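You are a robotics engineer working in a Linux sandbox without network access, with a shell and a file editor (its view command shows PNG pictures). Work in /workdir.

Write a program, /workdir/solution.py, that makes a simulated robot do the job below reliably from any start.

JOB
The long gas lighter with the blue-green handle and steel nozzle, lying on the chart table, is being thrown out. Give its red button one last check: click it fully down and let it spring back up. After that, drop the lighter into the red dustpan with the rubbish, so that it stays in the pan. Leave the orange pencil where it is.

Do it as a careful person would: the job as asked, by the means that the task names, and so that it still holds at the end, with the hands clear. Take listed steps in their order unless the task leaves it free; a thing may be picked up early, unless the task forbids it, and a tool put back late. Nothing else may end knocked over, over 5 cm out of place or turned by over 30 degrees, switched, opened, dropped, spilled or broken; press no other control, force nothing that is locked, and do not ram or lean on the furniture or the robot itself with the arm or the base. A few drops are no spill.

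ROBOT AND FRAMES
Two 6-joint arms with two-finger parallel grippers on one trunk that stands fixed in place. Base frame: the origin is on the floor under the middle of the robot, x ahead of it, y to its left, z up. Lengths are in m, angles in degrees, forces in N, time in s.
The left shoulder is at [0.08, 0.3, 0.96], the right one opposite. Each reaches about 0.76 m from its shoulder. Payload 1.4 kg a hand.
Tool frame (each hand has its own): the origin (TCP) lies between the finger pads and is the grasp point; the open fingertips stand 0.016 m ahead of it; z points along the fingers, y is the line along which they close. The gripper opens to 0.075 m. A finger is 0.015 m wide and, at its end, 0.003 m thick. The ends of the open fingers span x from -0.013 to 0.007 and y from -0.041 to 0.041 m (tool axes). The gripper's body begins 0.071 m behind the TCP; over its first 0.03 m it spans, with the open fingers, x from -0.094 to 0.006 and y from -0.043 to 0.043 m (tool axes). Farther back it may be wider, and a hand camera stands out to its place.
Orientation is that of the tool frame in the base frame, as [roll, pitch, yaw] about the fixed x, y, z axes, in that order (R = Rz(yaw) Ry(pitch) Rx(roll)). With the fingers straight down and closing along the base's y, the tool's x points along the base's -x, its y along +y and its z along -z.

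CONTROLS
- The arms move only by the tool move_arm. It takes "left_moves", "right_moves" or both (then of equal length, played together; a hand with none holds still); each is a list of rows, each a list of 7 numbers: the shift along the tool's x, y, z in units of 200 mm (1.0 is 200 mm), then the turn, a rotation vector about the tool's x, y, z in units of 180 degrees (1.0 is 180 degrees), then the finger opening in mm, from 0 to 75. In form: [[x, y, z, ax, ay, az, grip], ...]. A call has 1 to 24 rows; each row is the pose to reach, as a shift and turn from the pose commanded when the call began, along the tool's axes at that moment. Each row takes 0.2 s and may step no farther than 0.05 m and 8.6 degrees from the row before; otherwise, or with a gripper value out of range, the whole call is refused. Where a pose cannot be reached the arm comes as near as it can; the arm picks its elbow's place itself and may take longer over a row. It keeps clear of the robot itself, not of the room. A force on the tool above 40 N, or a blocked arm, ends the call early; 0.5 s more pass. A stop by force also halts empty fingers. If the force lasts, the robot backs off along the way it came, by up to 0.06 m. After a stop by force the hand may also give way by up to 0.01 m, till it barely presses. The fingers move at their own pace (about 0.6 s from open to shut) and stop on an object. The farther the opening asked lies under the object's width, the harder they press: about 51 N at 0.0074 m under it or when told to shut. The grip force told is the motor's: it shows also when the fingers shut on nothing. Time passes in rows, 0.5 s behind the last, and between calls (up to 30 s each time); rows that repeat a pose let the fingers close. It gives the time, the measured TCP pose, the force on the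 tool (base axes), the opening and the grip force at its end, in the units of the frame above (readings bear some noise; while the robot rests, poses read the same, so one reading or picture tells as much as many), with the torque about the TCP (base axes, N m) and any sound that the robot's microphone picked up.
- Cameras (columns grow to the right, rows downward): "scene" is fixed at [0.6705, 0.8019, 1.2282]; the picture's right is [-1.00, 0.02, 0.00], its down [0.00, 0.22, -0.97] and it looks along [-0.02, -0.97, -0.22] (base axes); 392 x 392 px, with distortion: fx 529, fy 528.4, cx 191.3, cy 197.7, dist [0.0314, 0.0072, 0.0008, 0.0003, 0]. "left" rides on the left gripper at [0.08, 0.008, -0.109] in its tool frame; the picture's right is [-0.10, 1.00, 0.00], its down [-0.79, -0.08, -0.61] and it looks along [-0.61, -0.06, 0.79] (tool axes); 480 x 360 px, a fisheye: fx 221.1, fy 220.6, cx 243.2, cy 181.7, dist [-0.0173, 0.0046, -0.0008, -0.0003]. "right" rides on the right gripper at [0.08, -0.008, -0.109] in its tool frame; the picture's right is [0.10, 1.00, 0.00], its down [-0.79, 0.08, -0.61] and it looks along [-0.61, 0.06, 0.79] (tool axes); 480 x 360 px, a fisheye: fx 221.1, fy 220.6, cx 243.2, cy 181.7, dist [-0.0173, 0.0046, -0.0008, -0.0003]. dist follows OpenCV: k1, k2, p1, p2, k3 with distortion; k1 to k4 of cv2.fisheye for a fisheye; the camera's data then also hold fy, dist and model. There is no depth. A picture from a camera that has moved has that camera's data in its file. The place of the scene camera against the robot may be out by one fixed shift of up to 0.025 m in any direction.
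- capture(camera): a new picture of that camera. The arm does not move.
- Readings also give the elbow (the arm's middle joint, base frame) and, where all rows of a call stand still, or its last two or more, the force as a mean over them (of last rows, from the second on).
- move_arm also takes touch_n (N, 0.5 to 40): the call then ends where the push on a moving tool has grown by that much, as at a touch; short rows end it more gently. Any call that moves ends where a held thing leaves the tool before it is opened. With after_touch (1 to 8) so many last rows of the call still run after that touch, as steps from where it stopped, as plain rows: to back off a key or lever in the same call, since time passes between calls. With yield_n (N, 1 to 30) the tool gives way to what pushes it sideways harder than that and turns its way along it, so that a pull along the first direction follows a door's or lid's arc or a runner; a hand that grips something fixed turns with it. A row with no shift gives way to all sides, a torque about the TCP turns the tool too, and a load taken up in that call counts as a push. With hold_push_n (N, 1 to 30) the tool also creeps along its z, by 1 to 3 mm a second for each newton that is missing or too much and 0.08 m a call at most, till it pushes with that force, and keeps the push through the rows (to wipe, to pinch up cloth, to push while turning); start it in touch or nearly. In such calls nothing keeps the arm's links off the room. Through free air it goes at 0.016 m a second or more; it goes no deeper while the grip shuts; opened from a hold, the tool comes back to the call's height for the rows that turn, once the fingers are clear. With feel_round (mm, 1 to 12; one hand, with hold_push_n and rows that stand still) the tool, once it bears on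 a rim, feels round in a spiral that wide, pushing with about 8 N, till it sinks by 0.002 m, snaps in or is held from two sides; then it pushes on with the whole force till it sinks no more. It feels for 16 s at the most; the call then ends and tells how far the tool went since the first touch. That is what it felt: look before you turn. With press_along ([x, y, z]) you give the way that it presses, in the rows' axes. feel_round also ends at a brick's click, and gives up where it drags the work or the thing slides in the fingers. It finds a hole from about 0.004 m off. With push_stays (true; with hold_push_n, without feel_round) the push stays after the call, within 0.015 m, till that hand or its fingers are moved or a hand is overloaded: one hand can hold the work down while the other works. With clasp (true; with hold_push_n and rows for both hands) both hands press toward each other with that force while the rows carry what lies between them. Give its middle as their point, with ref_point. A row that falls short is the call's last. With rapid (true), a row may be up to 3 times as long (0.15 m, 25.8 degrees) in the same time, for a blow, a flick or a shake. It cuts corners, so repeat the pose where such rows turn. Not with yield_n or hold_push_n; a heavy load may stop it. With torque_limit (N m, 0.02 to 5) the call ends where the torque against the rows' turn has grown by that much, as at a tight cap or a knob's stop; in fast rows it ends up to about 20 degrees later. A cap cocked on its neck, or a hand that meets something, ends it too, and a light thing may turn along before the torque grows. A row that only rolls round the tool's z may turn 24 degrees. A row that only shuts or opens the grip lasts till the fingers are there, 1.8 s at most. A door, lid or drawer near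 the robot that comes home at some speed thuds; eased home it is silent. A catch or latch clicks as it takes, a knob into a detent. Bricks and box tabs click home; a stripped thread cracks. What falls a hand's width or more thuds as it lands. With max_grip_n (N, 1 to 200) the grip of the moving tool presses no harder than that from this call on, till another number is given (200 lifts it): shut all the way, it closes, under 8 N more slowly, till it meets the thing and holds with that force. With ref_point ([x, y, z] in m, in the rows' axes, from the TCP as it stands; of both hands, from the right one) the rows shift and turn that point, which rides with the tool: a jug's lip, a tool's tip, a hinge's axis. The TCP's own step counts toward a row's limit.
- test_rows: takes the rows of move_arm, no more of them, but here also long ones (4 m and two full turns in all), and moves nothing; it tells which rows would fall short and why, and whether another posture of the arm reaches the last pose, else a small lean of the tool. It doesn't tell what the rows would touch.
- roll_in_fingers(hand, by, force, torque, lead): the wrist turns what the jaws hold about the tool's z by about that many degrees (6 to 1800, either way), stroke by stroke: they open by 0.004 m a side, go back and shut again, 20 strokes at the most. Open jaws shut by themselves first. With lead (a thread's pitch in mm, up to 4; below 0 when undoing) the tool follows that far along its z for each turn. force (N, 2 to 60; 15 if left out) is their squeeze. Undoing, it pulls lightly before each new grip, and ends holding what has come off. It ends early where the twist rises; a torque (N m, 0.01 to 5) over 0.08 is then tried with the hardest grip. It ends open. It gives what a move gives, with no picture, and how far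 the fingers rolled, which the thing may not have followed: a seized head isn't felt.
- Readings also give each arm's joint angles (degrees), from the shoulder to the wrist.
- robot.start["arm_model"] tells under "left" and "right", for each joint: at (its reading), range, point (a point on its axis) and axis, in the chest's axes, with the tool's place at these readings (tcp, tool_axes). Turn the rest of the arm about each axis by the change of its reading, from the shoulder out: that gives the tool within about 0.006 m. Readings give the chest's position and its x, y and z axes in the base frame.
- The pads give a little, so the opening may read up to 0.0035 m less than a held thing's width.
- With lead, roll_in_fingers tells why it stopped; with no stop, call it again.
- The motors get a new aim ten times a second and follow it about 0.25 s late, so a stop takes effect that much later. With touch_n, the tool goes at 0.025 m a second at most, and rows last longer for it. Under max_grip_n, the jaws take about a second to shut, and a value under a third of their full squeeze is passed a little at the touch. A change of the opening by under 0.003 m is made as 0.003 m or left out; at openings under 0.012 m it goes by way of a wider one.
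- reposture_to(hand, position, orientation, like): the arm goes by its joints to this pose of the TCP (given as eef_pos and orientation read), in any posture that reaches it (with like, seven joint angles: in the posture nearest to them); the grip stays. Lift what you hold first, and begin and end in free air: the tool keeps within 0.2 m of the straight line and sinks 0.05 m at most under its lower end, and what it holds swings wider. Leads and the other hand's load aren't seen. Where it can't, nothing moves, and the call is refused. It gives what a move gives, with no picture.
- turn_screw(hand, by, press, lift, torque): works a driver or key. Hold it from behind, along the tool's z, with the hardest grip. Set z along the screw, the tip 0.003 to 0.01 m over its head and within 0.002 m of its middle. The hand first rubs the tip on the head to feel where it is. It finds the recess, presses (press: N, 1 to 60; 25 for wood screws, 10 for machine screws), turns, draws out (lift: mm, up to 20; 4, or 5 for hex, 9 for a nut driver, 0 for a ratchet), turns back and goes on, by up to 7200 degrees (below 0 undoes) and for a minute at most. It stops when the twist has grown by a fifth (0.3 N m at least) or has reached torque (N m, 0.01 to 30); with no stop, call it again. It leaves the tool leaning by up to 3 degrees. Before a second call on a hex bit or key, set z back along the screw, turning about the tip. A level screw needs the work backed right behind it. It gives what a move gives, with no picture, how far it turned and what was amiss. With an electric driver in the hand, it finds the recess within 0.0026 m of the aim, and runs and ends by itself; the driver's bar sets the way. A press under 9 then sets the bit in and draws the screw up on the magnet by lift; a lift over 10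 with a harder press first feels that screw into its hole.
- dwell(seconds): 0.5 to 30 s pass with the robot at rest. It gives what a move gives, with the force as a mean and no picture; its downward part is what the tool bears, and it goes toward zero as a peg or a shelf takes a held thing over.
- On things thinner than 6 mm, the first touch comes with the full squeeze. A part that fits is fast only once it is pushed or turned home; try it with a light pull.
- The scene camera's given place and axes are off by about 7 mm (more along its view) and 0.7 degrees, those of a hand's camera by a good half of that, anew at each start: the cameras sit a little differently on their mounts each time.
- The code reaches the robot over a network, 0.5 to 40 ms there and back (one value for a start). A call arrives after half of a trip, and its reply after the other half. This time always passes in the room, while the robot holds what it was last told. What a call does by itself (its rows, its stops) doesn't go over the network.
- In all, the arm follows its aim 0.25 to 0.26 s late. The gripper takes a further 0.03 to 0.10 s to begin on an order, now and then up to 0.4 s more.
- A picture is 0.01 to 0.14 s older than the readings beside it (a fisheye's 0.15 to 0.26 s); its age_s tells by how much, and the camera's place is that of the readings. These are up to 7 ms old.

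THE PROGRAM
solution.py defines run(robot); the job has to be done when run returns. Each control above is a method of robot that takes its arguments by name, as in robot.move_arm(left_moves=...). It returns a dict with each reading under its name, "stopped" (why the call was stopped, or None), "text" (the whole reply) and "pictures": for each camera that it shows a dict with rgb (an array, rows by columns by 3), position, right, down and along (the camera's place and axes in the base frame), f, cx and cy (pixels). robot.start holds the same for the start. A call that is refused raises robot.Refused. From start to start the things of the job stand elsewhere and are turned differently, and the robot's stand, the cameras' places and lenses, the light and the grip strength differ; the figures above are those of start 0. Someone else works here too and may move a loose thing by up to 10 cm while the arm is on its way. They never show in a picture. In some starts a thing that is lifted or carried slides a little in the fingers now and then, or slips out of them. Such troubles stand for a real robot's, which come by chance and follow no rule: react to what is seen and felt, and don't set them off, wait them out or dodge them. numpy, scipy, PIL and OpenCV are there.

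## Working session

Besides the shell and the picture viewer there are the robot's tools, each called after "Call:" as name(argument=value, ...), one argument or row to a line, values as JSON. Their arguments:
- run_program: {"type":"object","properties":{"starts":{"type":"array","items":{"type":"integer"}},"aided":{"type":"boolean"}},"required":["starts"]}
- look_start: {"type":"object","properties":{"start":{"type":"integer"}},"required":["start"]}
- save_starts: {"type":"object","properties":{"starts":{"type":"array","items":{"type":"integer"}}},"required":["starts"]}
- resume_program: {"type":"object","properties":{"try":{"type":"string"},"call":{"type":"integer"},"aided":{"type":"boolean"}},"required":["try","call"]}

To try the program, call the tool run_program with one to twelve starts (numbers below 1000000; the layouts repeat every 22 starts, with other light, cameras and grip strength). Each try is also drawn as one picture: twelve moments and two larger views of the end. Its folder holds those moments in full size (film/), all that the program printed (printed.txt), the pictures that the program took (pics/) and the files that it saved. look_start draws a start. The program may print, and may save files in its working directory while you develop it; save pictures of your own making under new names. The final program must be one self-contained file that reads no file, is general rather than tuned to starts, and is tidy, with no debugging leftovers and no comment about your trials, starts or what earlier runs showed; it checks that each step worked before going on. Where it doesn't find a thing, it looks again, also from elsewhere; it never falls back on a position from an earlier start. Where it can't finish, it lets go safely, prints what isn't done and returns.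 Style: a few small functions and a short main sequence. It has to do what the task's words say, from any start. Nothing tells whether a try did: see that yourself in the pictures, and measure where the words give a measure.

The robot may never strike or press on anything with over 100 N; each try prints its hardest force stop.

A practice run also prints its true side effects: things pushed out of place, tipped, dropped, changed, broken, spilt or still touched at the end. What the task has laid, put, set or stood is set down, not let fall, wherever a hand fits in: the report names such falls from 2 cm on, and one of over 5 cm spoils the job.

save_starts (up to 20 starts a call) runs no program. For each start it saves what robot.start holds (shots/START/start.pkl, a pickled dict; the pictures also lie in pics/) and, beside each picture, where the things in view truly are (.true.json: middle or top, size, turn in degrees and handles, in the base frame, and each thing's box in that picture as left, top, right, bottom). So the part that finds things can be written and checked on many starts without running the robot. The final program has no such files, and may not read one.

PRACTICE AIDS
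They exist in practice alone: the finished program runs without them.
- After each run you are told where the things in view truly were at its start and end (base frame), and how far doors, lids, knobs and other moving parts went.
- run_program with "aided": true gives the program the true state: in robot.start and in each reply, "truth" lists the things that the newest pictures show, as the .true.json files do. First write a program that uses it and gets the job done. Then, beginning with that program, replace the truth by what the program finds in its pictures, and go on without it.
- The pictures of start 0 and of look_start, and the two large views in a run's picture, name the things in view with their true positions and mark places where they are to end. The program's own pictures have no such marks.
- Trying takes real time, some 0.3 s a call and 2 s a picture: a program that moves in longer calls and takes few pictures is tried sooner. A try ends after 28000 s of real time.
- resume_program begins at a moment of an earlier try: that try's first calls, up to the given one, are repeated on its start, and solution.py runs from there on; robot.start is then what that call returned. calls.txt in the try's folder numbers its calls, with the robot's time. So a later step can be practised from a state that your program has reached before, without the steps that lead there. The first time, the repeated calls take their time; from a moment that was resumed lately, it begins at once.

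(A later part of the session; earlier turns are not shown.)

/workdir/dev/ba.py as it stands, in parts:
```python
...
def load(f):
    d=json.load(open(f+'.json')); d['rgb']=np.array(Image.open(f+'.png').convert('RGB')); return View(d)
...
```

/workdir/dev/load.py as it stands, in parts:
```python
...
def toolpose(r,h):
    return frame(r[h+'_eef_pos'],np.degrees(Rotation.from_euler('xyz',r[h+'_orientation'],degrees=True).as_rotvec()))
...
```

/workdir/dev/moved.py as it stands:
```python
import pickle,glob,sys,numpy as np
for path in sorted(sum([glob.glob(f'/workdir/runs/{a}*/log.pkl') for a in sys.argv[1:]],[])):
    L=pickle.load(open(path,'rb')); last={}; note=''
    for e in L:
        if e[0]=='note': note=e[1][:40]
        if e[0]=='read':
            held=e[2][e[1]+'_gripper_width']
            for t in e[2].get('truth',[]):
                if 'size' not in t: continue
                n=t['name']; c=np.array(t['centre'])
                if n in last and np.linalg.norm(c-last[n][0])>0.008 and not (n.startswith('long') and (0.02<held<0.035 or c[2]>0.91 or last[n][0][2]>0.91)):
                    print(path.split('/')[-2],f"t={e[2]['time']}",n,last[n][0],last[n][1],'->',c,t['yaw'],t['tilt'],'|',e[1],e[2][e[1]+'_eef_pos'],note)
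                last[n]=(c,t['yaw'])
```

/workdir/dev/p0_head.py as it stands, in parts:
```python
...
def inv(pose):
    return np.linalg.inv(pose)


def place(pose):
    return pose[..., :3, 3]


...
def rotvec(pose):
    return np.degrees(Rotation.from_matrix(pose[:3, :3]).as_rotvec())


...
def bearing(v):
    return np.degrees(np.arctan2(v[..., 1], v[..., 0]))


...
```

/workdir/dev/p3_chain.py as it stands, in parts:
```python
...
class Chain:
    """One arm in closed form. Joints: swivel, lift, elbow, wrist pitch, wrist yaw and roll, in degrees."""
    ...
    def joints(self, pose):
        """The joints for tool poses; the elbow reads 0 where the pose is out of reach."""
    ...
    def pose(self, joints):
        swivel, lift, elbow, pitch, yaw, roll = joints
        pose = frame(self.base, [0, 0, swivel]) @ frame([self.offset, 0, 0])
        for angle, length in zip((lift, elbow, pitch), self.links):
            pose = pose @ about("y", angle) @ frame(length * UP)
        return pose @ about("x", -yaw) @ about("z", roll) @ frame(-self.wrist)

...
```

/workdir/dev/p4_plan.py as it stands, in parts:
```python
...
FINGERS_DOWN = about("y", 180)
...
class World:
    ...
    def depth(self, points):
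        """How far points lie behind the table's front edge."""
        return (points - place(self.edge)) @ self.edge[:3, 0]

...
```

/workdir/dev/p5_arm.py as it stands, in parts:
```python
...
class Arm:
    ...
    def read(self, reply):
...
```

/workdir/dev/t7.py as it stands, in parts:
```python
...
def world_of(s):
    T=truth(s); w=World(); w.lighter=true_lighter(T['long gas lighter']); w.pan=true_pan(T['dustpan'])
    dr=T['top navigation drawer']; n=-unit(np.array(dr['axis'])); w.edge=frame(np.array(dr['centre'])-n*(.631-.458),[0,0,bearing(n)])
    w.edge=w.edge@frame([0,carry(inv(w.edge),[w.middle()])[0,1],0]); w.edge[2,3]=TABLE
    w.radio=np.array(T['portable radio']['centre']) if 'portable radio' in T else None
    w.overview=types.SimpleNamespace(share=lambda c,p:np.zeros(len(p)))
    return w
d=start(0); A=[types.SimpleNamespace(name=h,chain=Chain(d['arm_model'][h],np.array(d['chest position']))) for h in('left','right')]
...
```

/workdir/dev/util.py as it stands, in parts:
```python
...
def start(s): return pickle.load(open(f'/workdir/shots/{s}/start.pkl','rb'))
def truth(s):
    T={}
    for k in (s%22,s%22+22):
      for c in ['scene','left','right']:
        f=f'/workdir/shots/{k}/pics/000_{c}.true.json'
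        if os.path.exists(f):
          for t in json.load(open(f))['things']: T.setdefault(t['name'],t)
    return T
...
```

```bash
cd /workdir; cut -c1-200 runs/010_start16/notes.txt | head -120; cd dev; python moved.py 010_start16 010_start10
```

```text
find red (0.66 1.00 0.58 1.01 (0.89 0.30 0) [ 663.9 -166.3  880. ] -30.70)
find teal (0.98 1.00 1.00 1.49 (1.22 0.30 0) [669.5 142.6 892. ] 151.91)
calib left [-1.7 -1.6  2.8] [-0.  -0.1  0.   0.1]
calib right [-1.5 -2.1  0.7] [ 0. -0. -0.  0.]
find red None
find teal (0.92 1.00 1.00 1.42 (1.21 0.70 0) [663.8 110.4 892. ] 150.48)
room 0.65 470.00 0.00 radio 0.75 [ 570.  -589.6  880. ]
find red (0.86 1.00 0.90 1.30 (1.05 0.50 0) [ 657.5 -175.1  880. ] -30.90)
find teal (0.96 1.00 0.95 1.48 (1.28 0.20 0) [665.7 132.2 892. ] 150.95)
room 0.60 465.00 0.00 radio 2.00 [ 695.  -381.5  880. ]
PRESS plan left 2.25 tilt 24.00 yaw -60.00
travel left 1 47.08 [ -12.    46.8   27.3   74.7    5.2 -101.9]
find red None
find teal (0.95 1.00 1.00 1.55 (1.57 1.20 0) [662.8 130.2 892. ] 150.70)
settle 0 [-0.3 -0.3 -6.8] slack 16 [11.8 -2.8  2.5]
settle 1 [-1.  -1.1 -1.2] slack 16 [11.9 -3.   2.1]
track teal 0.00 1.00 0.00 [0. 0. 0.] [ 0. -0. -0.]
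TROUBLE the lighter has moved
travel left 1 15.52 [ 20.5 -14.3  73.   89.4   0.   -0. ]
travel right 1 158.72 [24.8  4.4 56.2 87.4 -0.   0. ]
find red (0.89 1.00 0.90 1.32 (1.02 0.50 0) [ 658.3 -175.   880. ] -31.30)
find teal (0.97 1.00 1.00 1.52 (1.37 0.30 0) [684.   72.2 892. ] 149.36)
room 0.58 465.00 0.00 radio 2.00 [ 695.  -381.4  880. ]
PRESS plan left 3.17 tilt 30.54 yaw -63.01
travel right 1 158.72 [-20.5 -14.3  73.   89.4  -0.    0. ]
travel left 1 46.83 [ -16.1   49.5   26.9   65.7    1.8 -103.4]
find red None
find teal (0.96 1.00 1.00 1.56 (1.58 1.30 0) [679.1  68.  892. ] 149.04)
settle 0 [-0.4 -1.5 -5.4] slack 14 [13.4 -2.9  2.6]
settle 1 [-1.  -0.5 -2.4] slack 14 [-3.7  1.6 -2.6]
track teal 0.96 1.00 1.00 [ 2.1 -0.8  1.4] [ 0.2  0.4 -0.2]
tip 0.04 [28.7  1.  52.1] want [32.7  0.7 20.2]
settle 0 [-1.2 -1.   2.8] slack 15 [-12.1   3.6  -1.3]
settle 1 [ 0.1 -0.8 -0.6] slack 15 [-8.4  2.2 -2.6]
track teal 0.97 0.91 0.68 [ 1.1 -1.8 -1.4] [ 0.7 -0.5  0.3]
tip 0.02 [30.   3.2 37. ] want [32.7  0.7 20.2]
settle 0 [0.7 0.2 0.8] slack 14 [-11.2   3.   -2.6]
track teal 0.97 0.95 0.84 [0.2 0.1 0.3] [-0.5  0.2 -0.1]
tip 0.02 [30.6 -0.3 37.1] want [32.7  0.7 20.2]
settle 0 [ 0.8 -0.8 -3.9] slack 15 [ 5.8 -0.9 -0.1]
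settle 1 [-1.1  0.5 -3.1] slack 15 [14.4 -3.2  0.9]
settle 2 [ 1.6 -1.   4.4] slack 15 [12.  -3.3  1.9]
CONTACT [0.2 1.  1. ] [-11.9   3.7  -1.9]
bear 7.00 [-1.  -0.5  9.3] [640.6  92.6 930.3]
bear 14.00 [-1.  -0.2 15.4] [648.6  90.  924.5]
bear 21.00 [-6.4  2.1 20.6] [651.7  88.9 918.1]
bear 28.00 [-4.5  1.3 27.6] [654.2  88.8 908.9]
STOPPED stopped in row 6 (left hand): the arm was blocked; the commanded pose is now the measured one
bear 33.40 [-13.3   3.9   2.2] [667.9  82.2 932.4]
track teal 0.99 0.78 0.32 [ 3.8  2.2 -6.8] [ 3.4 -8.9  0.1]
ON BUTTON [-2.3 -0.1  3.2]
in pan [ -61.5 -174.5 -301.5] [224.8 224.1 223.3]
CARRY plan left True 23.60 13.02 spot/pitch/roll/rise (10.60 0.00 0.00 0.00) tilts 40.95 36.00 x 39.11
travel left 2 27.11 [-25.   55.   19.5  59.   13.1  17.6]
find red None
find teal (0.97 1.00 1.00 1.39 (0.96 0.90 0) [680.5  71.9 892. ] 150.07)
settle 0 [ -1.8   0.2 -11.5] slack 14 [10.6 -5.9  1.7]
settle 1 [2.1 0.2 9.5] slack 14 [12.5 -5.7  3.1]
TROUBLE something is in the hand's way
travel left 1 16.03 [ 20.5 -14.3  73.   89.4   0.   -0. ]
travel right 1 158.72 [22.2  4.4 56.2 87.4 -0.   0. ]
find red (0.88 1.00 0.89 1.31 (1.01 0.40 0) [ 656.4 -176.7  880. ] -30.78)
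find teal (0.97 1.00 1.00 1.52 (1.33 0.20 0) [680.5  71.2 892. ] 151.16)
room 0.60 465.00 0.00 radio 2.00 [ 695.  -382.7  880. ]
in pan [ -61.2 -174.1 -301.1] [226.8 223.  218.7]
TROUBLE no hand can bring the lighter to the pan
travel right 1 157.93 [22.1  4.4 56.2 87.4 -0.   0. ]
find red (0.85 1.00 0.83 1.27 (1.02 0.40 0) [ 655.2 -176.8  880. ] -30.92)
find teal (0.97 1.00 1.00 1.53 (1.37 0.20 0) [679.2  71.3 892. ] 151.81)
room 0.61 465.00 0.00 radio 2.00 [ 695.  -382.8  880. ]
in pan [ -62.  -174.9 -301.8] [227.3 221.9 215.8]
TROUBLE no hand can bring the lighter to the pan
travel right 1 158.53 [22.2  4.4 56.2 87.4 -0.   0. ]
find red (0.88 1.00 0.88 1.32 (1.08 0.40 0) [ 655.8 -176.9  880. ] -30.80)
find teal (0.97 1.00 1.00 1.52 (1.34 0.20 0) [679.3  70.9 892. ] 151.48)
room 0.60 465.00 0.00 radio 2.00 [ 695. -383.  880.]
in pan [ -61.8 -174.8 -301.7] [226.7 222.2 217.2]
TROUBLE no hand can bring the lighter to the pan
travel right 1 158.72 [22.1  4.4 56.2 87.4 -0.   0. ]
find red (0.88 1.00 0.90 1.31 (1.02 0.40 0) [ 656.6 -177.3  880. ] -30.72)
find teal (0.97 1.00 1.00 1.52 (1.35 0.20 0) [679.8  70.6 892. ] 151.22)
room 0.61 465.00 0.00 radio 2.00 [ 695.  -383.4  880. ]
in pan [ -61.7 -174.7 -301.6] [226.5 222.7 218.4]
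TROUBLE no hand can bring the lighter to the pan
travel right 1 158.72 [22.1  4.4 56.2 87.4 -0.   0. ]
find red (0.87 1.00 0.86 1.30 (1.03 0.40 0) [ 655.8 -177.8  880. ] -31.40)
find teal (0.96 1.00 1.00 1.51 (1.36 0.20 0) [680.8  70.9 892. ] 151.16)
room 0.58 465.00 0.00 radio 2.00 [ 695.  -383.4  880. ]
in pan [ -63.3 -176.2 -303. ] [227.3 222.3 216.6]
TROUBLE no hand can bring the lighter to the pan
travel right 1 158.72 [22.1  4.4 56.2 87.4 -0.   0. ]
find red (0.86 1.00 0.86 1.30 (1.05 0.40 0) [ 655.9 -177.6  880. ] -31.33)
find teal (0.96 1.00 1.00 1.51 (1.36 0.10 0) [680.8  70.9 892. ] 151.17)
room 0.58 465.00 0.00 radio 2.00 [ 695.  -383.3  880. ]
in pan [ -63.  -175.9 -302.8] [227.2 222.3 216.7]
TROUBLE no hand can bring the lighter to the pan
travel right 1 158.72 [22.1  4.4 56.2 87.4 -0.   0. ]
find red (0.89 1.00 0.90 1.33 (1.05 0.50 0) [ 657.3 -177.2  880. ] -30.93)
find teal (0.97 1.00 1.00 1.53 (1.37 0.10 0) [681.   71.1 892. ] 151.36)
room 0.58 465.00 0.00 radio 2.00 [ 695.  -383.1  880. ]
in pan [ -62.3 -175.2 -302.1] [227.  222.5 217.4]
TROUBLE no hand can bring the lighter to the pan
010_start10 t=23.3 long gas lighter [0.575 0.267 0.892] -148.0 -> [0.644 0.295 0.892] -148.0 0 | left [0.6021, 0.2821, 0.9608] find teal (0.99 1.00 1.00 1.58 (1.54 1.1
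010_start10 t=24.1 long gas lighter [0.644 0.295 0.892] -148.0 -> [0.663 0.303 0.892] -148.0 0 | left [0.6049, 0.2811, 0.9643] settle 0 [-1.7  0.2 -3.3] slack 8 [-8.3 
010_start10 t=56.6 long gas lighter [0.667 0.303 0.892] -148.0 -> [0.675 0.302 0.892] -148.0 0 | left [0.696, 0.3215, 0.9218] bear 7.00 [ 0.2 -0.4 10.3] [690.7 320.3 
010_start10 t=63.0 long gas lighter [0.681 0.302 0.892] -148.0 -> [0.695 0.301 0.892] -146.0 0 | left [0.7151, 0.3231, 0.9315] bear 28.00 [-8.7  0.3 28.2] [699.2 320.3
010_start10 t=65.3 long gas lighter [0.695 0.301 0.892] -146.0 -> [0.669 0.299 0.892] -149.0 0 | left [0.6931, 0.3196, 0.9322] ON BUTTON [-5.1  2.2  2.4]
010_start10 t=68.0 long gas lighter [0.663 0.299 0.892] -149.0 -> [0.655 0.298 0.892] -150.0 0 | left [0.6805, 0.3175, 0.9728] ON BUTTON [-5.1  2.2  2.4]
010_start10 t=147.3 long gas lighter [0.645 0.03  0.907] 144.0 -> [0.646 0.03  0.898] 140.0 90 | left [0.6556, -0.0012, 0.9316] settle 0 [ 1.  -0.6 -6.9] slack 18 [ 5.8
010_start16 t=22.5 long gas lighter [0.598 0.166 0.892] 152.0 -> [0.614 0.117 0.892] 151.0 0 | left [0.6257, 0.1485, 0.9615] find teal (0.95 1.00 1.00 1.55 (1.57 1.2
010_start16 t=23.2 long gas lighter [0.614 0.117 0.892] 151.0 -> [0.617 0.108 0.892] 151.0 0 | left [0.625, 0.1477, 0.9671] settle 0 [-0.3 -0.3 -6.8] slack 16 [11.8
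010_start16 t=60.0 long gas lighter [0.619 0.107 0.892] 151.0 -> [0.629 0.104 0.892] 151.0 0 | left [0.6486, 0.09, 0.9245] bear 7.00 [-1.  -0.5  9.3] [640.6  92.6 
010_start16 t=66.5 long gas lighter [0.638 0.102 0.892] 150.0 -> [0.65  0.098 0.892] 150.0 0 | left [0.6679, 0.0822, 0.9324] bear 28.00 [-4.5  1.3 27.6] [654.2  88.8
010_start16 t=68.9 long gas lighter [0.652 0.097 0.892] 150.0 -> [0.626 0.105 0.892] 151.0 0 | left [0.6478, 0.0909, 0.9332] ON BUTTON [-2.3 -0.1  3.2]
010_start16 t=69.8 long gas lighter [0.626 0.105 0.892] 151.0 -> [0.618 0.107 0.892] 152.0 0 | left [0.6402, 0.0904, 0.9344] ON BUTTON [-2.3 -0.1  3.2]
```

View /workdir/runs/010_start16/film.png

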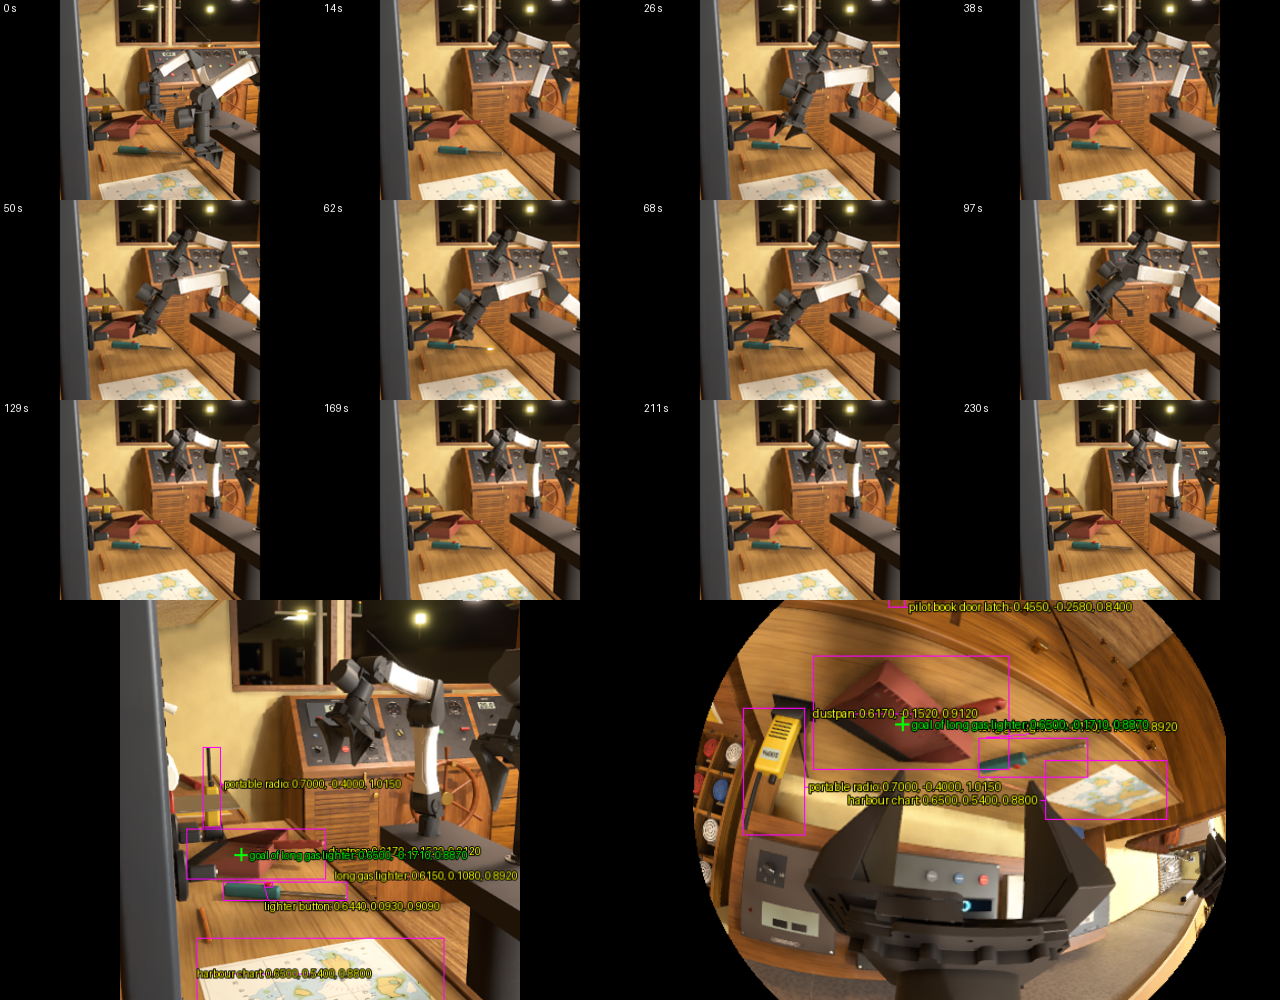

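```bash
cd /workdir/dev; cat > t25.py <<'E'
exec(open('t7.py').read().split("def one")[0])
print([ (j) for j in d['arm_model']['left']['range']], A[0].chain.links, A[0].chain.wrist, A[0].chain.base, A[0].chain.offset)
for s in range(22):
    w=world_of(s); T=truth(s)
    p=place(w.lighter); 
    r=[np.linalg.norm((p-a.chain.base)[:2]) for a in A]; k=int(np.argmin(r))
    rel=(bearing(w.lighter[:3,0])-bearing(p-A[k].chain.base)+180)%360-180
    print(s,p[:2].round(3),int(bearing(w.lighter[:3,0])),'r',np.round(r,3),'rel',int(rel),'depth',w.depth(p).round(3),'pan',place(w.pan)[:2].round(2),int(bearing(w.pan[:3,0])),[np.round(t['centre'][:2],2).tolist() for n,t in T.items() if 'pencil' in n])
E
python t25.py; python moved.py 00 010 | grep -v -E 'bear|ON BUTTON' | cut -c1-150
```

```text
[[-148.0, 173.0], [-88.0, 118.0], [0.0, 0.0], [2.0, 175.0], [-88.0, 88.0], [2.0, 178.0], [-118.0, 118.0]] [0.264  0.2523 0.074 ] [-0.044  -0.     -0.1663] [0.06   0.3    0.9602] 0.020000249998437525
0 [0.489 0.166] -83 r [0.449 0.633] rel -65 depth 0.031 pan [0.7  0.04] 171 [[0.7, 0.32]]
1 [0.436 0.21 ] -89 r [0.387 0.633] rel -76 depth 0.028 pan [ 0.65 -0.02] 162 [[0.62, 0.28]]
2 [0.469 0.112] 98 r [0.45  0.581] rel 122 depth 0.061 pan [ 0.71 -0.09] 88 [[0.71, 0.23]]
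3 [ 0.584 -0.191] -66 r [0.718 0.535] rel -77 depth 0.09 pan [ 0.54 -0.6 ] -135 []
4 [0.577 0.173] 101 r [0.532 0.7  ] rel 114 depth 0.119 pan [ 0.66 -0.13] -89 [[0.7, 0.19]]
5 [0.38  0.646] -123 r [0.471 0.998] rel -170 depth 0.267 pan [0.6  0.52] 62 [[0.45, 0.77]]
6 [0.448 0.132] -92 r [0.422 0.581] rel -69 depth 0.04 pan [ 0.7  -0.11] -94 [[0.71, 0.23]]
7 [0.414 0.028] -105 r [0.447 0.483] rel -67 depth 0.056 pan [ 0.65 -0.14] -89 [[0.69, 0.18]]
8 [0.61  0.265] 169 r [0.551 0.789] rel 172 depth 0.152 pan [ 0.71 -0.08] -31 [[0.8, 0.23]]
9 [0.51  0.103] 99 r [0.491 0.604] rel 122 depth 0.102 pan [ 0.66 -0.19] -173 [[0.65, 0.12]]
10 [0.632 0.303] -148 r [0.572 0.831] rel -148 depth 0.224 pan [0.64 0.  ] 89 []
11 [0.551 0.262] 163 r [0.492 0.746] rel 167 depth 0.143 pan [ 0.7  -0.09] -89 [[0.74, 0.23]]
12 [0.387 0.11 ] -89 r [0.378 0.524] rel -59 depth 0.029 pan [ 0.56 -0.21] -89 [[0.57, 0.18]]
13 [0.548 0.067] -83 r [0.541 0.61 ] rel -57 depth 0.09 pan [ 0.73 -0.09] -89 [[0.77, 0.23]]
14 [0.487 0.16 ] -89 r [0.45  0.627] rel -71 depth 0.029 pan [ 0.65 -0.12] -91 [[0.67, 0.23]]
15 [0.461 0.203] 128 r [0.412 0.643] rel 141 depth 0.103 pan [ 0.58 -0.03] 160 [[0.73, 0.28]]
16 [0.658 0.134] 152 r [0.62  0.739] rel 167 depth 0.2 pan [ 0.65 -0.17] -29 [[0.78, 0.18]]
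17 [0.597 0.178] 165 r [0.551 0.719] rel 177 depth 0.189 pan [ 0.64 -0.06] 33 [[0.72, 0.23]]
18 [0.47  0.104] -89 r [0.455 0.575] rel -64 depth 0.062 pan [ 0.68 -0.16] -82 [[0.65, 0.17]]
19 [0.42  0.082] -89 r [0.421 0.525] rel -58 depth 0.062 pan [ 0.56 -0.17] -89 [[0.6, 0.15]]
20 [0.59  0.195] 132 r [0.54  0.725] rel 143 depth 0.132 pan [ 0.67 -0.09] -163 [[0.73, 0.23]]
21 [0.448 0.13 ] 36 r [0.424 0.58 ] rel 59 depth 0.09 pan [ 0.68 -0.09] 94 [[0.7, 0.23]]
008_start3 t=102.6 long gas lighter [ 0.621 -0.251  0.892] -66.0 -> [ 0.649 -0.242  0.892] -67.0 0 | right [0.6046, -0.1879, 0.9202] before grip [ 7.3
008_start3 t=162.6 long gas lighter [ 0.652 -0.243  0.892] -68.0 -> [ 0.661 -0.246  0.892] -69.0 0 | right [0.637, -0.1835, 0.9345] tip 0.01 [ 7.4  6.
008_start3 t=166.1 long gas lighter [ 0.664 -0.246  0.892] -69.0 -> [ 0.681 -0.243  0.892] -70.0 0 | right [0.6382, -0.186, 0.92] before grip [ 4.5  9
008_start3 t=168.5 long gas lighter [ 0.677 -0.245  0.896] -70.0 -> [ 0.664 -0.245  0.894] -73.0 90 | right [0.6182, -0.1867, 0.9024] before grip [ 4.
009_start2 t=25.0 long gas lighter [0.46  0.179 0.892] 98.0 -> [0.487 0.166 0.892] 100.0 0 | left [0.4737, 0.1437, 0.9612] find teal (1.00 1.00 1.00 1
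009_start2 t=26.0 long gas lighter [0.487 0.166 0.892] 100.0 -> [0.536 0.143 0.892] 102.0 0 | left [0.4737, 0.1438, 0.9611] settle 0 [-0.1 -0.5 -1.1] 
009_start2 t=88.6 long gas lighter [0.538 0.143 0.901] 104.0 -> [0.538 0.142 0.892] 104.0 0 | left [0.5414, 0.1063, 0.9393] before grip [38.   1.6 10.
009_start5 t=59.2 long gas lighter [0.343 0.589 0.892] -123.0 -> [0.311 0.634 0.892] -120.0 0 | left [0.3572, 0.6236, 0.9462] tip 0.04 [29.6 -2.6 54.1
009_start5 t=60.2 long gas lighter [0.311 0.634 0.892] -120.0 -> [0.288 0.666 0.892] -118.0 0 | left [0.3573, 0.6236, 0.9461] settle 0 [-1.2  0.2 -1.5
009_start6 t=86.8 long gas lighter [ 0.699 -0.167  0.903] -142.0 -> [ 0.706 -0.177  0.896] -142.0 0 | right [0.7094, -0.1344, 0.9152] settle 2 [ 4.3  
009_start8 t=38.0 long gas lighter [0.544 0.278 0.892] 169.0 -> [0.586 0.239 0.892] 168.0 0 | left [0.5711, 0.2793, 0.9655] find teal (1.00 1.00 1.00 
009_start8 t=38.8 long gas lighter [0.586 0.239 0.892] 168.0 -> [0.601 0.226 0.892] 167.0 0 | left [0.5688, 0.279, 0.9594] settle 0 [ 1.5 -0.3  4. ] s
009_start8 t=230.1 long gas lighter [0.529 0.186 0.892] 91.0 -> [0.502 0.183 0.894] 96.0 90 | right [0.5159, 0.0905, 0.9228] TROUBLE the right hand is
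010_start10 t=23.3 long gas lighter [0.575 0.267 0.892] -148.0 -> [0.644 0.295 0.892] -148.0 0 | left [0.6021, 0.2821, 0.9608] find teal (0.99 1.00 1.
010_start10 t=24.1 long gas lighter [0.644 0.295 0.892] -148.0 -> [0.663 0.303 0.892] -148.0 0 | left [0.6049, 0.2811, 0.9643] settle 0 [-1.7  0.2 -3.
010_start10 t=147.3 long gas lighter [0.645 0.03  0.907] 144.0 -> [0.646 0.03  0.898] 140.0 90 | left [0.6556, -0.0012, 0.9316] settle 0 [ 1.  -0.6 -6
010_start13 t=98.8 long gas lighter [ 0.714 -0.133  0.903] -135.0 -> [ 0.721 -0.135  0.896] -137.0 0 | right [0.7333, -0.1074, 0.9143] settle 1 [-0.4 
010_start15 t=81.5 long gas lighter [ 0.54  -0.02   0.906] -152.0 -> [ 0.542 -0.024  0.896] -153.0 0 | left [0.5683, -0.001, 0.9185] settle 0 [0.7 0. 
010_start16 t=22.5 long gas lighter [0.598 0.166 0.892] 152.0 -> [0.614 0.117 0.892] 151.0 0 | left [0.6257, 0.1485, 0.9615] find teal (0.95 1.00 1.00
010_start16 t=23.2 long gas lighter [0.614 0.117 0.892] 151.0 -> [0.617 0.108 0.892] 151.0 0 | left [0.625, 0.1477, 0.9671] settle 0 [-0.3 -0.3 -6.8] 
```

```bash
cd /workdir/dev; cat btn.py; python - <<'E'
import pickle
L=pickle.load(open('/workdir/runs/010_start16/log.pkl','rb'))
seen=set()
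for e in L:
    if e[0]=='read':
        t=e[2].get('text','')
        for line in t.split('\n'):
            if 'sound' in line.lower() or 'click' in line.lower() or 'hear' in line.lower(): print(e[2]['time'],line[:200])
print([k for k in L[5][2].keys()] if L[5][0]=='read' else '')
E
```

```text
import pickle,glob,sys,numpy as np
for path in sorted(sum([glob.glob(f'/workdir/runs/{a}*/log.pkl') for a in sys.argv[1:]],[])):
    L=pickle.load(open(path,'rb')); o=[]; last=None
    for e in L:
        if e[0]=='read': last=e
        if e[0]=='note' and e[1].startswith('bear'):
            b=[t for t in last[2].get('truth',[]) if t['name']=='lighter button']
            o.append(f"{float(e[1].split()[1]):.0f}/{last[2][last[1]+'_wrist_force'][2]:.0f}:{1000*b[0]['now']:.1f}" if b else '?')
    print(path.split('/')[-2],' '.join(o))
60.0 heard: click
['stopped', 'text', 'time', 'left_eef_pos', 'left_orientation', 'left_wrist_force', 'left_wrist_torque', 'left_gripper_width', 'left_gripper_force', 'left_joint angles', 'left_elbow', 'right_eef_pos', 'right_orientation', 'right_wrist_force', 'right_wrist_torque', 'right_gripper_width', 'right_gripper_force', 'right_joint angles', 'right_elbow', "left joints allow a turn about the tool's z of", 'chest position', 'chest axes', 'truth']
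```

```bash
cd /workdir/dev; cat > snd.py <<'E'
import pickle,glob,sys,numpy as np
for path in sorted(sum([glob.glob(f'/workdir/runs/{a}*/log.pkl') for a in sys.argv[1:]],[])):
    L=pickle.load(open(path,'rb')); o=[]; last=None; note=''
    for i,e in enumerate(L):
        if e[0]=='note': note=e[1][:12]
        if e[0]=='read':
            h=[l for l in e[2].get('text','').split('\n') if 'heard' in l]
            if h:
                b=[t for t in e[2].get('truth',[]) if t['name']=='lighter button']
                o.append(f"t={e[2]['time']} {h[0]} [{note}] F={e[2][e[1]+'_wrist_force'][2]} btn={b[0]['now'] if b else None} key={e[2].get('heard')}")
    print(path.split('/')[-2],' | '.join(o))
E
python snd.py 008 009 010; python btn.py 008 009 010; python - <<'E'
import pickle
L=pickle.load(open('/workdir/runs/010_start16/log.pkl','rb'))
for e in L:
    if e[0]=='read' and e[2]['time']==60.0: print(e[2]['text']); print([t for t in e[2]['truth'] if 'button' in t['name'] and 'lighter' in t['name']])
E
```

```text
008_start1 t=30.4 heard: click [CONTACT [7.1] F=14.3 btn=0.0025 key=click
008_start2 t=31.9 heard: click [bear 7.00 [-] F=18.7 btn=0.003 key=click
008_start3 t=70.5 heard: click [bear 7.00 [2] F=15.0 btn=0.0029 key=click
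008_start4 t=34.9 heard: click [bear 7.00 [2] F=15.9 btn=0.003 key=click
008_start5 t=67.3 heard: click [CONTACT [0.3] F=11.8 btn=0.0019 key=click
008_start6 t=30.0 heard: click [CONTACT [-2.] F=11.6 btn=0.0017 key=click
009_start11 t=31.0 heard: click [bear 7.00 [ ] F=19.2 btn=0.003 key=click
009_start2 t=55.3 heard: click [bear 7.00 [-] F=17.8 btn=0.003 key=click
009_start3 t=62.7 heard: click [CONTACT [0.7] F=6.9 btn=0.0011 key=click
009_start5 t=83.7 heard: click [CONTACT [ 0.] F=10.6 btn=0.002 key=click
009_start6 t=35.9 heard: click [bear 7.00 [-] F=15.1 btn=0.003 key=click
009_start8 t=83.6 heard: click [bear 7.00 [ ] F=16.8 btn=0.003 key=click
010_start10 t=56.6 heard: click [bear 7.00 [ ] F=16.7 btn=0.003 key=click
010_start12 t=40.5 heard: click [bear 7.00 [-] F=17.4 btn=0.003 key=click
010_start13 t=34.5 heard: click [bear 7.00 [-] F=15.4 btn=0.003 key=click | t=44.2 heard: click [ON BUTTON [ ] F=0.7 btn=-0.0 key=click
010_start14 t=35.6 heard: click [bear 7.00 [ ] F=17.1 btn=0.003 key=click
010_start15 t=32.5 heard: click [CONTACT [-0.] F=10.5 btn=0.0018 key=click
010_start16 t=60.0 heard: click [bear 7.00 [-] F=15.4 btn=0.003 key=click
010_start7 t=33.9 heard: click [bear 7.00 [-] F=16.2 btn=0.003 key=click
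010_start9 t=32.5 heard: click [CONTACT [-0.] F=9.1 btn=0.0016 key=click
008_start1 7/14:2.5 14/22:3.0 21/26:3.0 28/35:3.0
008_start2 7/11:1.8 14/19:3.0 21/24:3.0 28/31:3.0 30/34:3.0
008_start3 7/10:1.2 14/15:2.9 21/22:3.0 28/29:3.0 32/35:3.0
008_start4 7/9:0.9 14/16:3.0 21/23:3.0 28/31:3.0 30/29:3.0 34/35:3.0
008_start5 7/12:1.9 14/17:3.0 21/26:3.0 28/31:3.0 30/32:3.0
008_start6 7/12:1.7 14/18:3.0 21/22:3.0 28/30:3.0 31/34:3.0
009_start11 7/11:1.3 14/19:3.0 21/25:3.0 28/31:3.0 30/36:3.0
009_start2 7/10:1.6 14/18:3.0 21/26:3.0 28/28:3.0 33/37:3.0
009_start3 7/7:1.1 14/15:3.0 21/23:3.0 28/32:3.0 30/31:3.0 32/36:3.0
009_start5 7/11:2.0 14/19:3.0 21/25:3.0 28/33:3.0
009_start6 7/7:1.1 14/15:3.0 21/24:3.0 28/29:3.0 32/33:3.0
009_start8 7/9:1.0 14/17:3.0 21/22:3.0 28/28:3.0 33/35:3.0
010_start10 7/10:1.1 14/17:3.0 21/21:3.0 28/28:3.0 33/4:0.1
010_start12 7/9:0.9 14/17:3.0 21/22:3.0 28/29:3.0 32/31:3.0 34/34:3.0
010_start13 7/8:1.1 14/15:3.0 21/23:3.0 28/31:3.0 30/31:3.0 32/36:3.0
010_start14 7/12:1.7 14/17:3.0 21/26:3.0 28/30:3.0 31/35:3.0
010_start15 7/10:1.8 14/19:3.0 21/23:3.0 28/30:3.0 31/35:3.0
010_start16 7/9:1.0 14/15:3.0 21/21:3.0 28/28:3.0 33/2:0.0
010_start7 7/10:1.5 14/16:3.0 21/24:3.0 28/29:3.0 32/34:3.0
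010_start9 7/9:1.6 14/20:3.0 21/25:3.0 28/30:3.0 31/35:3.0
time: 60.0
left_eef_pos: [0.6486, 0.09, 0.9245]
left_orientation: [-144.3, -6.3, -94.7]
left_wrist_force: [-1.0, -0.2, 15.4]
left_wrist_torque: [0.09, 0.0, 0.07]
left_gripper_width: 0.0
left_gripper_force: 44.1
left_joint angles: [16.1, 49.8, 0.0, 57.8, 36.3, 91.6, 102.9]
left_elbow: [0.2731, 0.238, 1.1301]
right_eef_pos: [0.3017, -0.3914, 1.1215]
right_orientation: [179.9, 32.2, 158.9]
right_wrist_force: [1.8, -0.2, 2.5]
right_wrist_torque: [-0.02, -0.06, -0.05]
right_gripper_width: 0.0751
right_gripper_force: 0.0
right_joint angles: [-20.6, -14.6, 0.0, 86.6, 75.8, 90.2, 0.4]
right_elbow: [0.0159, -0.2841, 1.215]
left joints allow a turn about the tool's z of: [60.0, -10.0]
chest position: [-0.0003, -0.0001, 0.96]
chest axes: [[1.0, 0.0, 0.0004], [0.0, 1.0, 0.0], [-0.0004, 0.0, 1.0]]
heard: click
[{'name': 'lighter button', 'centre': [0.657, 0.088, 0.906], 'handles': [[0.657, 0.088, 0.908]], 'moves': 'slides', 'axis': [0.0, 0.0, -1.0], 'now': 0.003, 'shut_open': [0.0, 0.003]}]
```

```bash
cd /workdir/dev; cat > cmdlog.py <<'E'
import pickle,glob,sys,numpy as np
np.set_printoptions(precision=2,suppress=True,linewidth=200,sign=' ',floatmode='fixed')
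L=pickle.load(open(f'/workdir/runs/{sys.argv[1]}/log.pkl','rb')); t=0
t0,t1=map(float,sys.argv[2:4])
for e in L:
    if e[0]=='read': t=e[2]['time']
    if not t0<=t<=t1: continue
    if e[0]=='cmd':
        _,n,a0,j0,a1,j1,F=e
        print(f'{t:6.1f}',n[0],'dcmd',(a1-a0)[:5],'dq',(j1-j0)[:5],'lag0',(a0-j0)[:5],'lag1',(a1-j1)[:5],F)
    if e[0]=='note' and e[1].startswith(('settle','bear','CONTACT')): print('      ',e[1][:70])
E
python cmdlog.py 010_start16 38 102
```

```text
  41.4 l dcmd [-37.27  64.98 -46.83 -24.21   2.58] dq [-37.50  63.54 -44.83 -24.99   2.45] lag0 [-0.15  0.34 -0.08  0.30  0.20] lag1 [ 0.08  1.78 -2.08  1.08  0.33] [-13.80   3.50  -4.30]
  44.0 l dcmd [-0.46 -3.09 12.83 -8.77 -0.03] dq [-0.30 -1.49 12.10 -8.29 -0.04] lag0 [ 0.15  0.55 -0.40  0.30  0.08] lag1 [-0.01 -1.05  0.33 -0.18  0.09] [13.40 -2.90  2.60]
       settle 0 [-0.4 -1.5 -5.4] slack 14 [13.4 -2.9  2.6]
  44.9 l dcmd [ 0.30 -0.50 -0.07  0.60  0.01] dq [-0.00 -0.48  0.24  0.13  0.24] lag0 [-0.01 -0.55  0.33 -0.18  0.09] lag1 [ 0.29 -0.57  0.02  0.29 -0.14] [-3.70  1.60 -2.60]
       settle 1 [-1.  -0.5 -2.4] slack 14 [-3.7  1.6 -2.6]
  47.1 l dcmd [ 0.29  1.83  2.06 -1.92 -0.74] dq [ 0.12  0.13  2.29 -1.67 -0.46] lag0 [ 0.15 -0.53 -0.03  0.30 -0.06] lag1 [ 0.31  1.17 -0.26  0.05 -0.35] [-12.10   3.60  -1.30]
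       settle 0 [-1.2 -1.   2.8] slack 15 [-12.1   3.6  -1.3]
  47.8 l dcmd [ 0.16  0.62 -0.80  0.60 -0.15] dq [ 0.06  0.91 -1.13  0.73 -0.01] lag0 [ 0.15  0.55 -0.26  0.05 -0.20] lag1 [ 0.26  0.26  0.07 -0.08 -0.34] [-8.40  2.20 -2.60]
       settle 1 [ 0.1 -0.8 -0.6] slack 15 [-8.4  2.2 -2.6]
  49.6 l dcmd [ 0.44  0.56 -1.03  1.09 -0.64] dq [ 0.51  0.53 -1.14  1.10 -0.78] lag0 [ 0.15  0.23  0.17 -0.15 -0.20] lag1 [ 0.08  0.27  0.29 -0.15 -0.06] [-11.20   3.00  -2.60]
       settle 0 [0.7 0.2 0.8] slack 14 [-11.2   3.   -2.6]
  51.5 l dcmd [-0.41 -1.56  1.72 -1.38  0.75] dq [-0.21 -0.09  1.20 -1.15  0.39] lag0 [ 0.09  0.25  0.39 -0.26 -0.15] lag1 [-0.10 -1.22  0.91 -0.49  0.22] [ 5.80 -0.90 -0.10]
       settle 0 [ 0.8 -0.8 -3.9] slack 15 [ 5.8 -0.9 -0.1]
  52.5 l dcmd [ 0.05 -0.67  0.51 -0.19  0.02] dq [ 0.10 -0.53  0.69 -0.04 -0.12] lag0 [-0.10 -0.55  0.40 -0.30  0.20] lag1 [-0.16 -0.69  0.22 -0.44  0.33] [14.40 -3.20  0.90]
       settle 1 [-1.1  0.5 -3.1] slack 15 [14.4 -3.2  0.9]
  53.4 l dcmd [-0.06 -0.14 -0.80 -0.14  0.13] dq [-0.09 -0.21 -0.68 -0.22  0.08] lag0 [-0.15 -0.55  0.22 -0.30  0.20] lag1 [-0.12 -0.47  0.10 -0.23  0.25] [12.00 -3.30  1.90]
       settle 2 [ 1.6 -1.   4.4] slack 15 [12.  -3.3  1.9]
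  55.7 l dcmd [ 0.03  2.77  1.29 -0.66  0.05] dq [-0.06  0.83  2.12 -1.44  0.08] lag0 [-0.12 -0.47  0.10 -0.23  0.20] lag1 [-0.03  1.46 -0.73  0.55  0.17] [-11.90   3.70  -1.90]
       CONTACT [0.2 1.  1. ] [-11.9   3.7  -1.9]
  57.8 l dcmd [-0.00  3.45  2.33  2.06  1.30] dq [ 0.16  0.46  0.20 -0.72  0.15] lag0 [-0.03  1.46 -0.73  0.55  0.17] lag1 [-0.19  4.46  1.40  3.34  1.32] [-1.00 -0.50  9.30]
       bear 7.00 [-1.  -0.5  9.3] [640.6  92.6 930.3]
  60.0 l dcmd [-0.00  3.45  2.33  2.06  1.30] dq [-0.05  1.23 -0.02 -2.78  0.10] lag0 [-0.19  4.46  1.40  3.34  1.32] lag1 [-0.14  6.68  3.75  8.18  2.52] [-1.00 -0.20 15.40]
       bear 14.00 [-1.  -0.2 15.4] [648.6  90.  924.5]
  62.2 l dcmd [-0.00  3.45  2.33  2.06  1.30] dq [-0.05  0.72  0.41 -1.67  0.16] lag0 [-0.14  6.68  3.75  8.18  2.52] lag1 [-0.09  9.41  5.68 11.92  3.67] [-6.40  2.10 20.60]
       bear 21.00 [-6.4  2.1 20.6] [651.7  88.9 918.1]
  64.3 l dcmd [-0.00  3.45  2.33  2.06  1.30] dq [ 0.01  0.74  0.90 -1.99  0.20] lag0 [-0.09  9.41  5.68 11.92  3.67] lag1 [-0.09 12.12  7.11 15.97  4.77] [-4.50  1.30 27.60]
       bear 28.00 [-4.5  1.3 27.6] [654.2  88.8 908.9]
  66.5 l dcmd [-0.00  2.67  1.80  1.59  1.01] dq [-0.24 -1.61  1.70 -6.46  0.07] lag0 [-0.09 12.12  7.11 15.97  4.77] lag1 [  0.15  16.40   7.20  24.02   5.71] [-13.30   3.90   2.20]
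       bear 33.40 [-13.3   3.9   2.2] [667.9  82.2 932.4]
  68.9 l dcmd [ 0.15 -0.08 -3.92 14.17 -0.51] dq [ 0.21 -0.34 -4.24 12.63 -0.26] lag0 [-0.06 -0.65  1.46 -0.73 -0.12] lag1 [-0.11 -0.39  1.78  0.82 -0.37] [-5.30  0.60  1.50]
  69.8 l dcmd [ 0.00 -2.17  0.17  0.00 -0.00] dq [-0.29 -0.07 -1.33  3.46  0.16] lag0 [-0.11 -0.39  0.40  0.30 -0.20] lag1 [ 0.17 -2.49  1.90 -3.15 -0.36] [-7.30  2.50 -1.10]
  71.4 l dcmd [ 0.00 -5.40 -1.55  1.17 -0.00] dq [ 0.02 -3.05 -2.83  4.69  0.19] lag0 [ 0.15 -0.55  0.40 -0.30 -0.20] lag1 [ 0.13 -2.91  1.68 -3.82 -0.39] [ 9.60 -1.90  0.10]
  92.8 l dcmd [ 0.00 -2.61 -2.48  1.48  0.00] dq [-0.14 -2.68 -2.31  1.35  0.14] lag0 [ 0.06 -0.55  0.40 -0.30 -0.20] lag1 [ 0.20 -0.48  0.23 -0.18 -0.34] [-0.70  1.00 -0.80]
  96.8 l dcmd [ -8.81  11.02 -17.74  -3.03  11.23] dq [ -8.55   9.32 -17.10  -3.12  11.09] lag0 [ 0.15 -0.48  0.23 -0.18 -0.20] lag1 [-0.11  1.22 -0.40 -0.09 -0.07] [-7.40  4.20 -2.00]
  97.5 l dcmd [ 0.04  1.61  2.79 -1.02 -0.40] dq [ 0.17  0.99  4.30 -1.92 -0.51] lag0 [-0.11  0.55 -0.40 -0.09 -0.07] lag1 [-0.25  1.16 -1.91  0.81  0.05] [-6.40  2.30 -1.30]
  99.8 l dcmd [ 0.46 -1.34  8.13 -6.61  0.88] dq [ 0.16  0.36  8.19 -6.26  0.43] lag0 [-0.15  0.55 -0.40  0.30  0.00] lag1 [ 0.15 -1.14 -0.46 -0.05  0.46] [10.60 -5.90  1.70]
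       settle 0 [ -1.8   0.2 -11.5] slack 14 [10.6 -5.9  1.7]
 100.5 l dcmd [ 0.00 -0.59 -0.86  0.60  0.26] dq [-0.03 -1.01 -1.56  0.23  0.70] lag0 [ 0.15 -0.55 -0.40 -0.05  0.20] lag1 [ 0.18 -0.13  0.31  0.32 -0.24] [12.50 -5.70  3.10]
       settle 1 [2.1 0.2 9.5] slack 14 [12.5 -5.7  3.1]
 101.7 l dcmd [ 0.00 -2.17 -1.22  0.32 -0.00] dq [ 0.03 -0.79 -2.67  1.31  0.01] lag0 [ 0.15 -0.13  0.31  0.30 -0.20] lag1 [ 0.12 -1.51  1.76 -0.69 -0.21] [-3.10  1.40 -2.40]
```

```bash
cd /workdir/dev; cat > lagfit.py <<'E'
exec(open('load.py').read())
import pickle,glob
np.set_printoptions(precision=2,suppress=True,linewidth=200,sign=' ',floatmode='fixed')
d=start(0); CH={h:Chain(d['arm_model'][h],np.array(d['chest position'])) for h in('left','right')}
def series(path,h):
    L=pickle.load(open(path,'rb')); ch=CH[h]; S=np.eye(4); out=[]; first=None; last=None; note=''
    for e in L:
        if e[0]=='note': note=e[1][:12]
        if e[0]=='read' and e[1]==h:
            last=e[2]
            if first is None: first=toolpose(e[2],h)
            if e[2].get('stopped'): break
        if e[0]=='cmd' and e[1]==h:
            _,n,a0,j0,a1,j1,F=e
            S=S@inv(ch.pose(a0))@ch.pose(a1)
            out.append((S,j0,j1,np.r_[F,last[h+'_wrist_torque']],last['time'],last[h+'_gripper_width']))
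    return first,out
if __name__=='__main__':
  for path in sorted(glob.glob('/workdir/runs/010*/log.pkl'))[:8]:
    for h in CH:
        first,out=series(path,h); print(path.split('/')[-2],h,place(first)*1000,rotvec(inv(FINGERS_DOWN)@first),len(out))
  first,out=series('/workdir/runs/010_start12/log.pkl','left')
  for S,j0,j1,W,t,w in out:
    print(t,'q',j1[:5].round(0),'dq',(j1-j0)[:5],'lagA',(CH['left'].joints(first@S)-j1)[:6],W)
E
python lagfit.py
```

```text
010_start10 left [ 306.80  300.40  884.10] [-0.40 -0.40  0.50] 23
010_start10 right [ 308.90 -300.20  885.00] [ 0.30 -0.90 -0.50] 5
010_start12 left [ 306.40  300.40  885.20] [-0.40 -0.30  0.50] 19
010_start12 right [ 306.40 -300.40  884.50] [-0.40 -0.20 -0.20] 30
010_start13 left [ 396.30  301.80  885.10] [-0.30  0.10  0.20] 21
010_start13 right [ 397.00 -301.00  884.70] [-0.40  0.00 -0.00] 22
010_start14 left [ 396.80  301.00  884.50] [ 0.30  0.00  0.10] 35
010_start14 right [ 399.40 -303.00  884.20] [ 0.40 -0.50  0.10] 3
010_start15 left [ 306.10  298.40  884.40] [ 0.20 -0.20  0.50] 36
010_start15 right [ 302.60 -302.30  884.20] [ 0.30  0.60 -0.10] 3
010_start16 left [ 398.60  302.50  886.00] [-0.40 -0.40  0.20] 23
010_start16 right [ 396.60 -302.60  884.10] [ 0.10  0.10 -0.00] 6
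010_start7 left [ 307.20  300.70  884.60] [-0.20 -0.50  0.20] 20
010_start7 right [ 305.60 -298.00  884.40] [-0.30 -0.10 -0.40] 19
010_start9 left [ 305.60  298.00  885.60] [ 0.30  0.00  0.60] 45
010_start9 right [ 306.50 -301.40  884.40] [ 0.40 -0.30 -0.20] 4
1.6 q [-0.00  4.00 94.00 81.00  0.00] dq [  0.06  -3.52 -10.15  13.86   0.00] lagA [-0.05 -0.60 -0.40  0.16 -0.00 -0.05] [-0.70  0.00 -2.90  0.05 -0.02  0.07]
3.5 q [-18.00   4.00  57.00  87.00  -0.00] dq [-18.14  -0.72 -37.34   5.86  -0.68] lagA [-0.37  0.15 -1.15  0.55  0.13 -0.02] [-3.20  1.90 -4.70 -0.03 -0.07  0.00]
6.8 q [ 20.00 -14.00  72.00  90.00  -0.00] dq [ 38.83 -17.83  15.20   2.53   0.01] lagA [ 0.30 -0.69  0.55  0.34  0.04 -0.16] [ 2.30  0.00  4.00 -0.02 -0.01  0.02]
28.3 q [-37.00  22.00  58.00  85.00  -5.00] dq [-58.05  36.38 -14.94  -4.63  -4.58] lagA [-0.23  0.47 -0.44 -0.07 -0.04  0.24] [-1.70  1.30 -0.80  0.02  0.02  0.07]
31.0 q [-39.00  26.00  61.00  83.00  -5.00] dq [-1.32  4.22  3.57 -1.93 -0.52] lagA [-0.09  0.42  0.69 -0.53 -0.19  0.14] [-0.40 -0.10  0.70  0.03  0.00  0.00]
33.1 q [-38.00  28.00  63.00  81.00  -6.00] dq [ 0.25  1.86  2.18 -1.84 -0.55] lagA [ 0.20  0.63  0.15  0.08 -0.18  0.28] [ 0.80 -0.90  2.00  0.02  0.03  0.02]
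35.0 q [-38.00  30.00  62.00  83.00  -5.00] dq [ 0.03  1.35 -1.37  1.51  1.01] lagA [ 0.06  0.38 -0.36  0.20  0.44 -0.19] [-4.80  3.60 -3.40 -0.05 -0.01 -0.04]
36.9 q [-39.00  30.00  62.00  83.00  -4.00] dq [-0.23  0.23 -0.48  0.24  0.64] lagA [-0.18  0.61 -0.70  0.70  0.59 -0.34] [-4.00  3.40 -2.20 -0.06  0.01 -0.03]
38.2 q [-39.00  32.00  61.00  83.00  -4.00] dq [-0.08  2.21 -0.55  0.03  0.46] lagA [-0.15  0.99 -0.12 -0.11  0.28 -0.18] [-4.10  3.10 -0.90  0.04  0.04  0.04]
39.4 q [-39.00  32.00  61.00  83.00  -4.00] dq [ 0.04  0.48 -0.24  0.14 -0.17] lagA [-0.17  2.67  1.56 -0.40 -0.49 -0.17] [-0.70  0.30  9.00  0.09  0.07 -0.01]
40.5 q [-39.00  33.00  61.00  83.00  -4.00] dq [-0.28  0.12  0.59 -0.62  0.31] lagA [ 0.13  4.71  2.40  0.06 -1.72 -0.03] [ 3.40 -3.90 17.40  0.13  0.09 -0.03]
41.7 q [-39.00  33.00  61.00  83.00  -3.00] dq [-0.09  0.27  0.16  0.10  0.35] lagA [ 0.24  6.59  3.68 -0.19 -3.00 -0.00] [ 0.70 -0.30 21.90  0.08  0.00  0.00]
42.8 q [-39.00  34.00  62.00  83.00  -3.00] dq [ 0.03  0.69  0.02  0.09 -0.13] lagA [ 0.23  8.06  5.10 -0.43 -3.80 -0.11] [ 4.10 -2.70 29.20  0.16  0.03 -0.02]
43.8 q [-39.00  34.00  61.00  83.00  -3.00] dq [ 0.01  0.26 -0.07  0.09  0.03] lagA [ 0.23  8.98  5.94 -0.60 -4.34 -0.15] [-0.60 -0.70 30.60  0.12 -0.04  0.02]
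44.5 q [-39.00  34.00  61.00  83.00  -3.00] dq [ 0.03  0.11 -0.08  0.05 -0.06] lagA [ 0.20  9.61  6.52 -0.71 -4.59 -0.20] [ 1.00 -1.80 34.50  0.13 -0.06  0.00]
47.9 q [-39.00  32.00  60.00  84.00  -3.00] dq [-0.14 -1.57 -0.81  0.60  0.66] lagA [ 0.28  0.55  0.41 -0.64 -0.79  0.11] [-3.10  1.50  1.40  0.06  0.00 -0.03]
48.8 q [-39.00  30.00  61.00  83.00  -3.00] dq [ 0.13 -2.51  0.14 -0.14 -0.43] lagA [ 0.18 -1.16  0.57 -0.47 -0.35  0.07] [ 0.70 -1.40 -0.80  0.04 -0.02  0.05]
50.3 q [-39.00  21.00  60.00  84.00  -3.00] dq [ 0.12 -8.70 -0.73  0.55 -0.17] lagA [ 0.15 -0.55 -0.78  0.20 -0.19  0.08] [-1.40  1.20 -3.80 -0.01 -0.07  0.05]
58.0 q [ 22.00 -15.00  74.00  89.00  -1.00] dq [ 60.60 -36.29  14.00   5.30   2.07] lagA [ 0.50 -0.26  0.09  0.10 -0.20  0.21] [-0.50 -1.40 -2.90  0.06 -0.09 -0.02]
```

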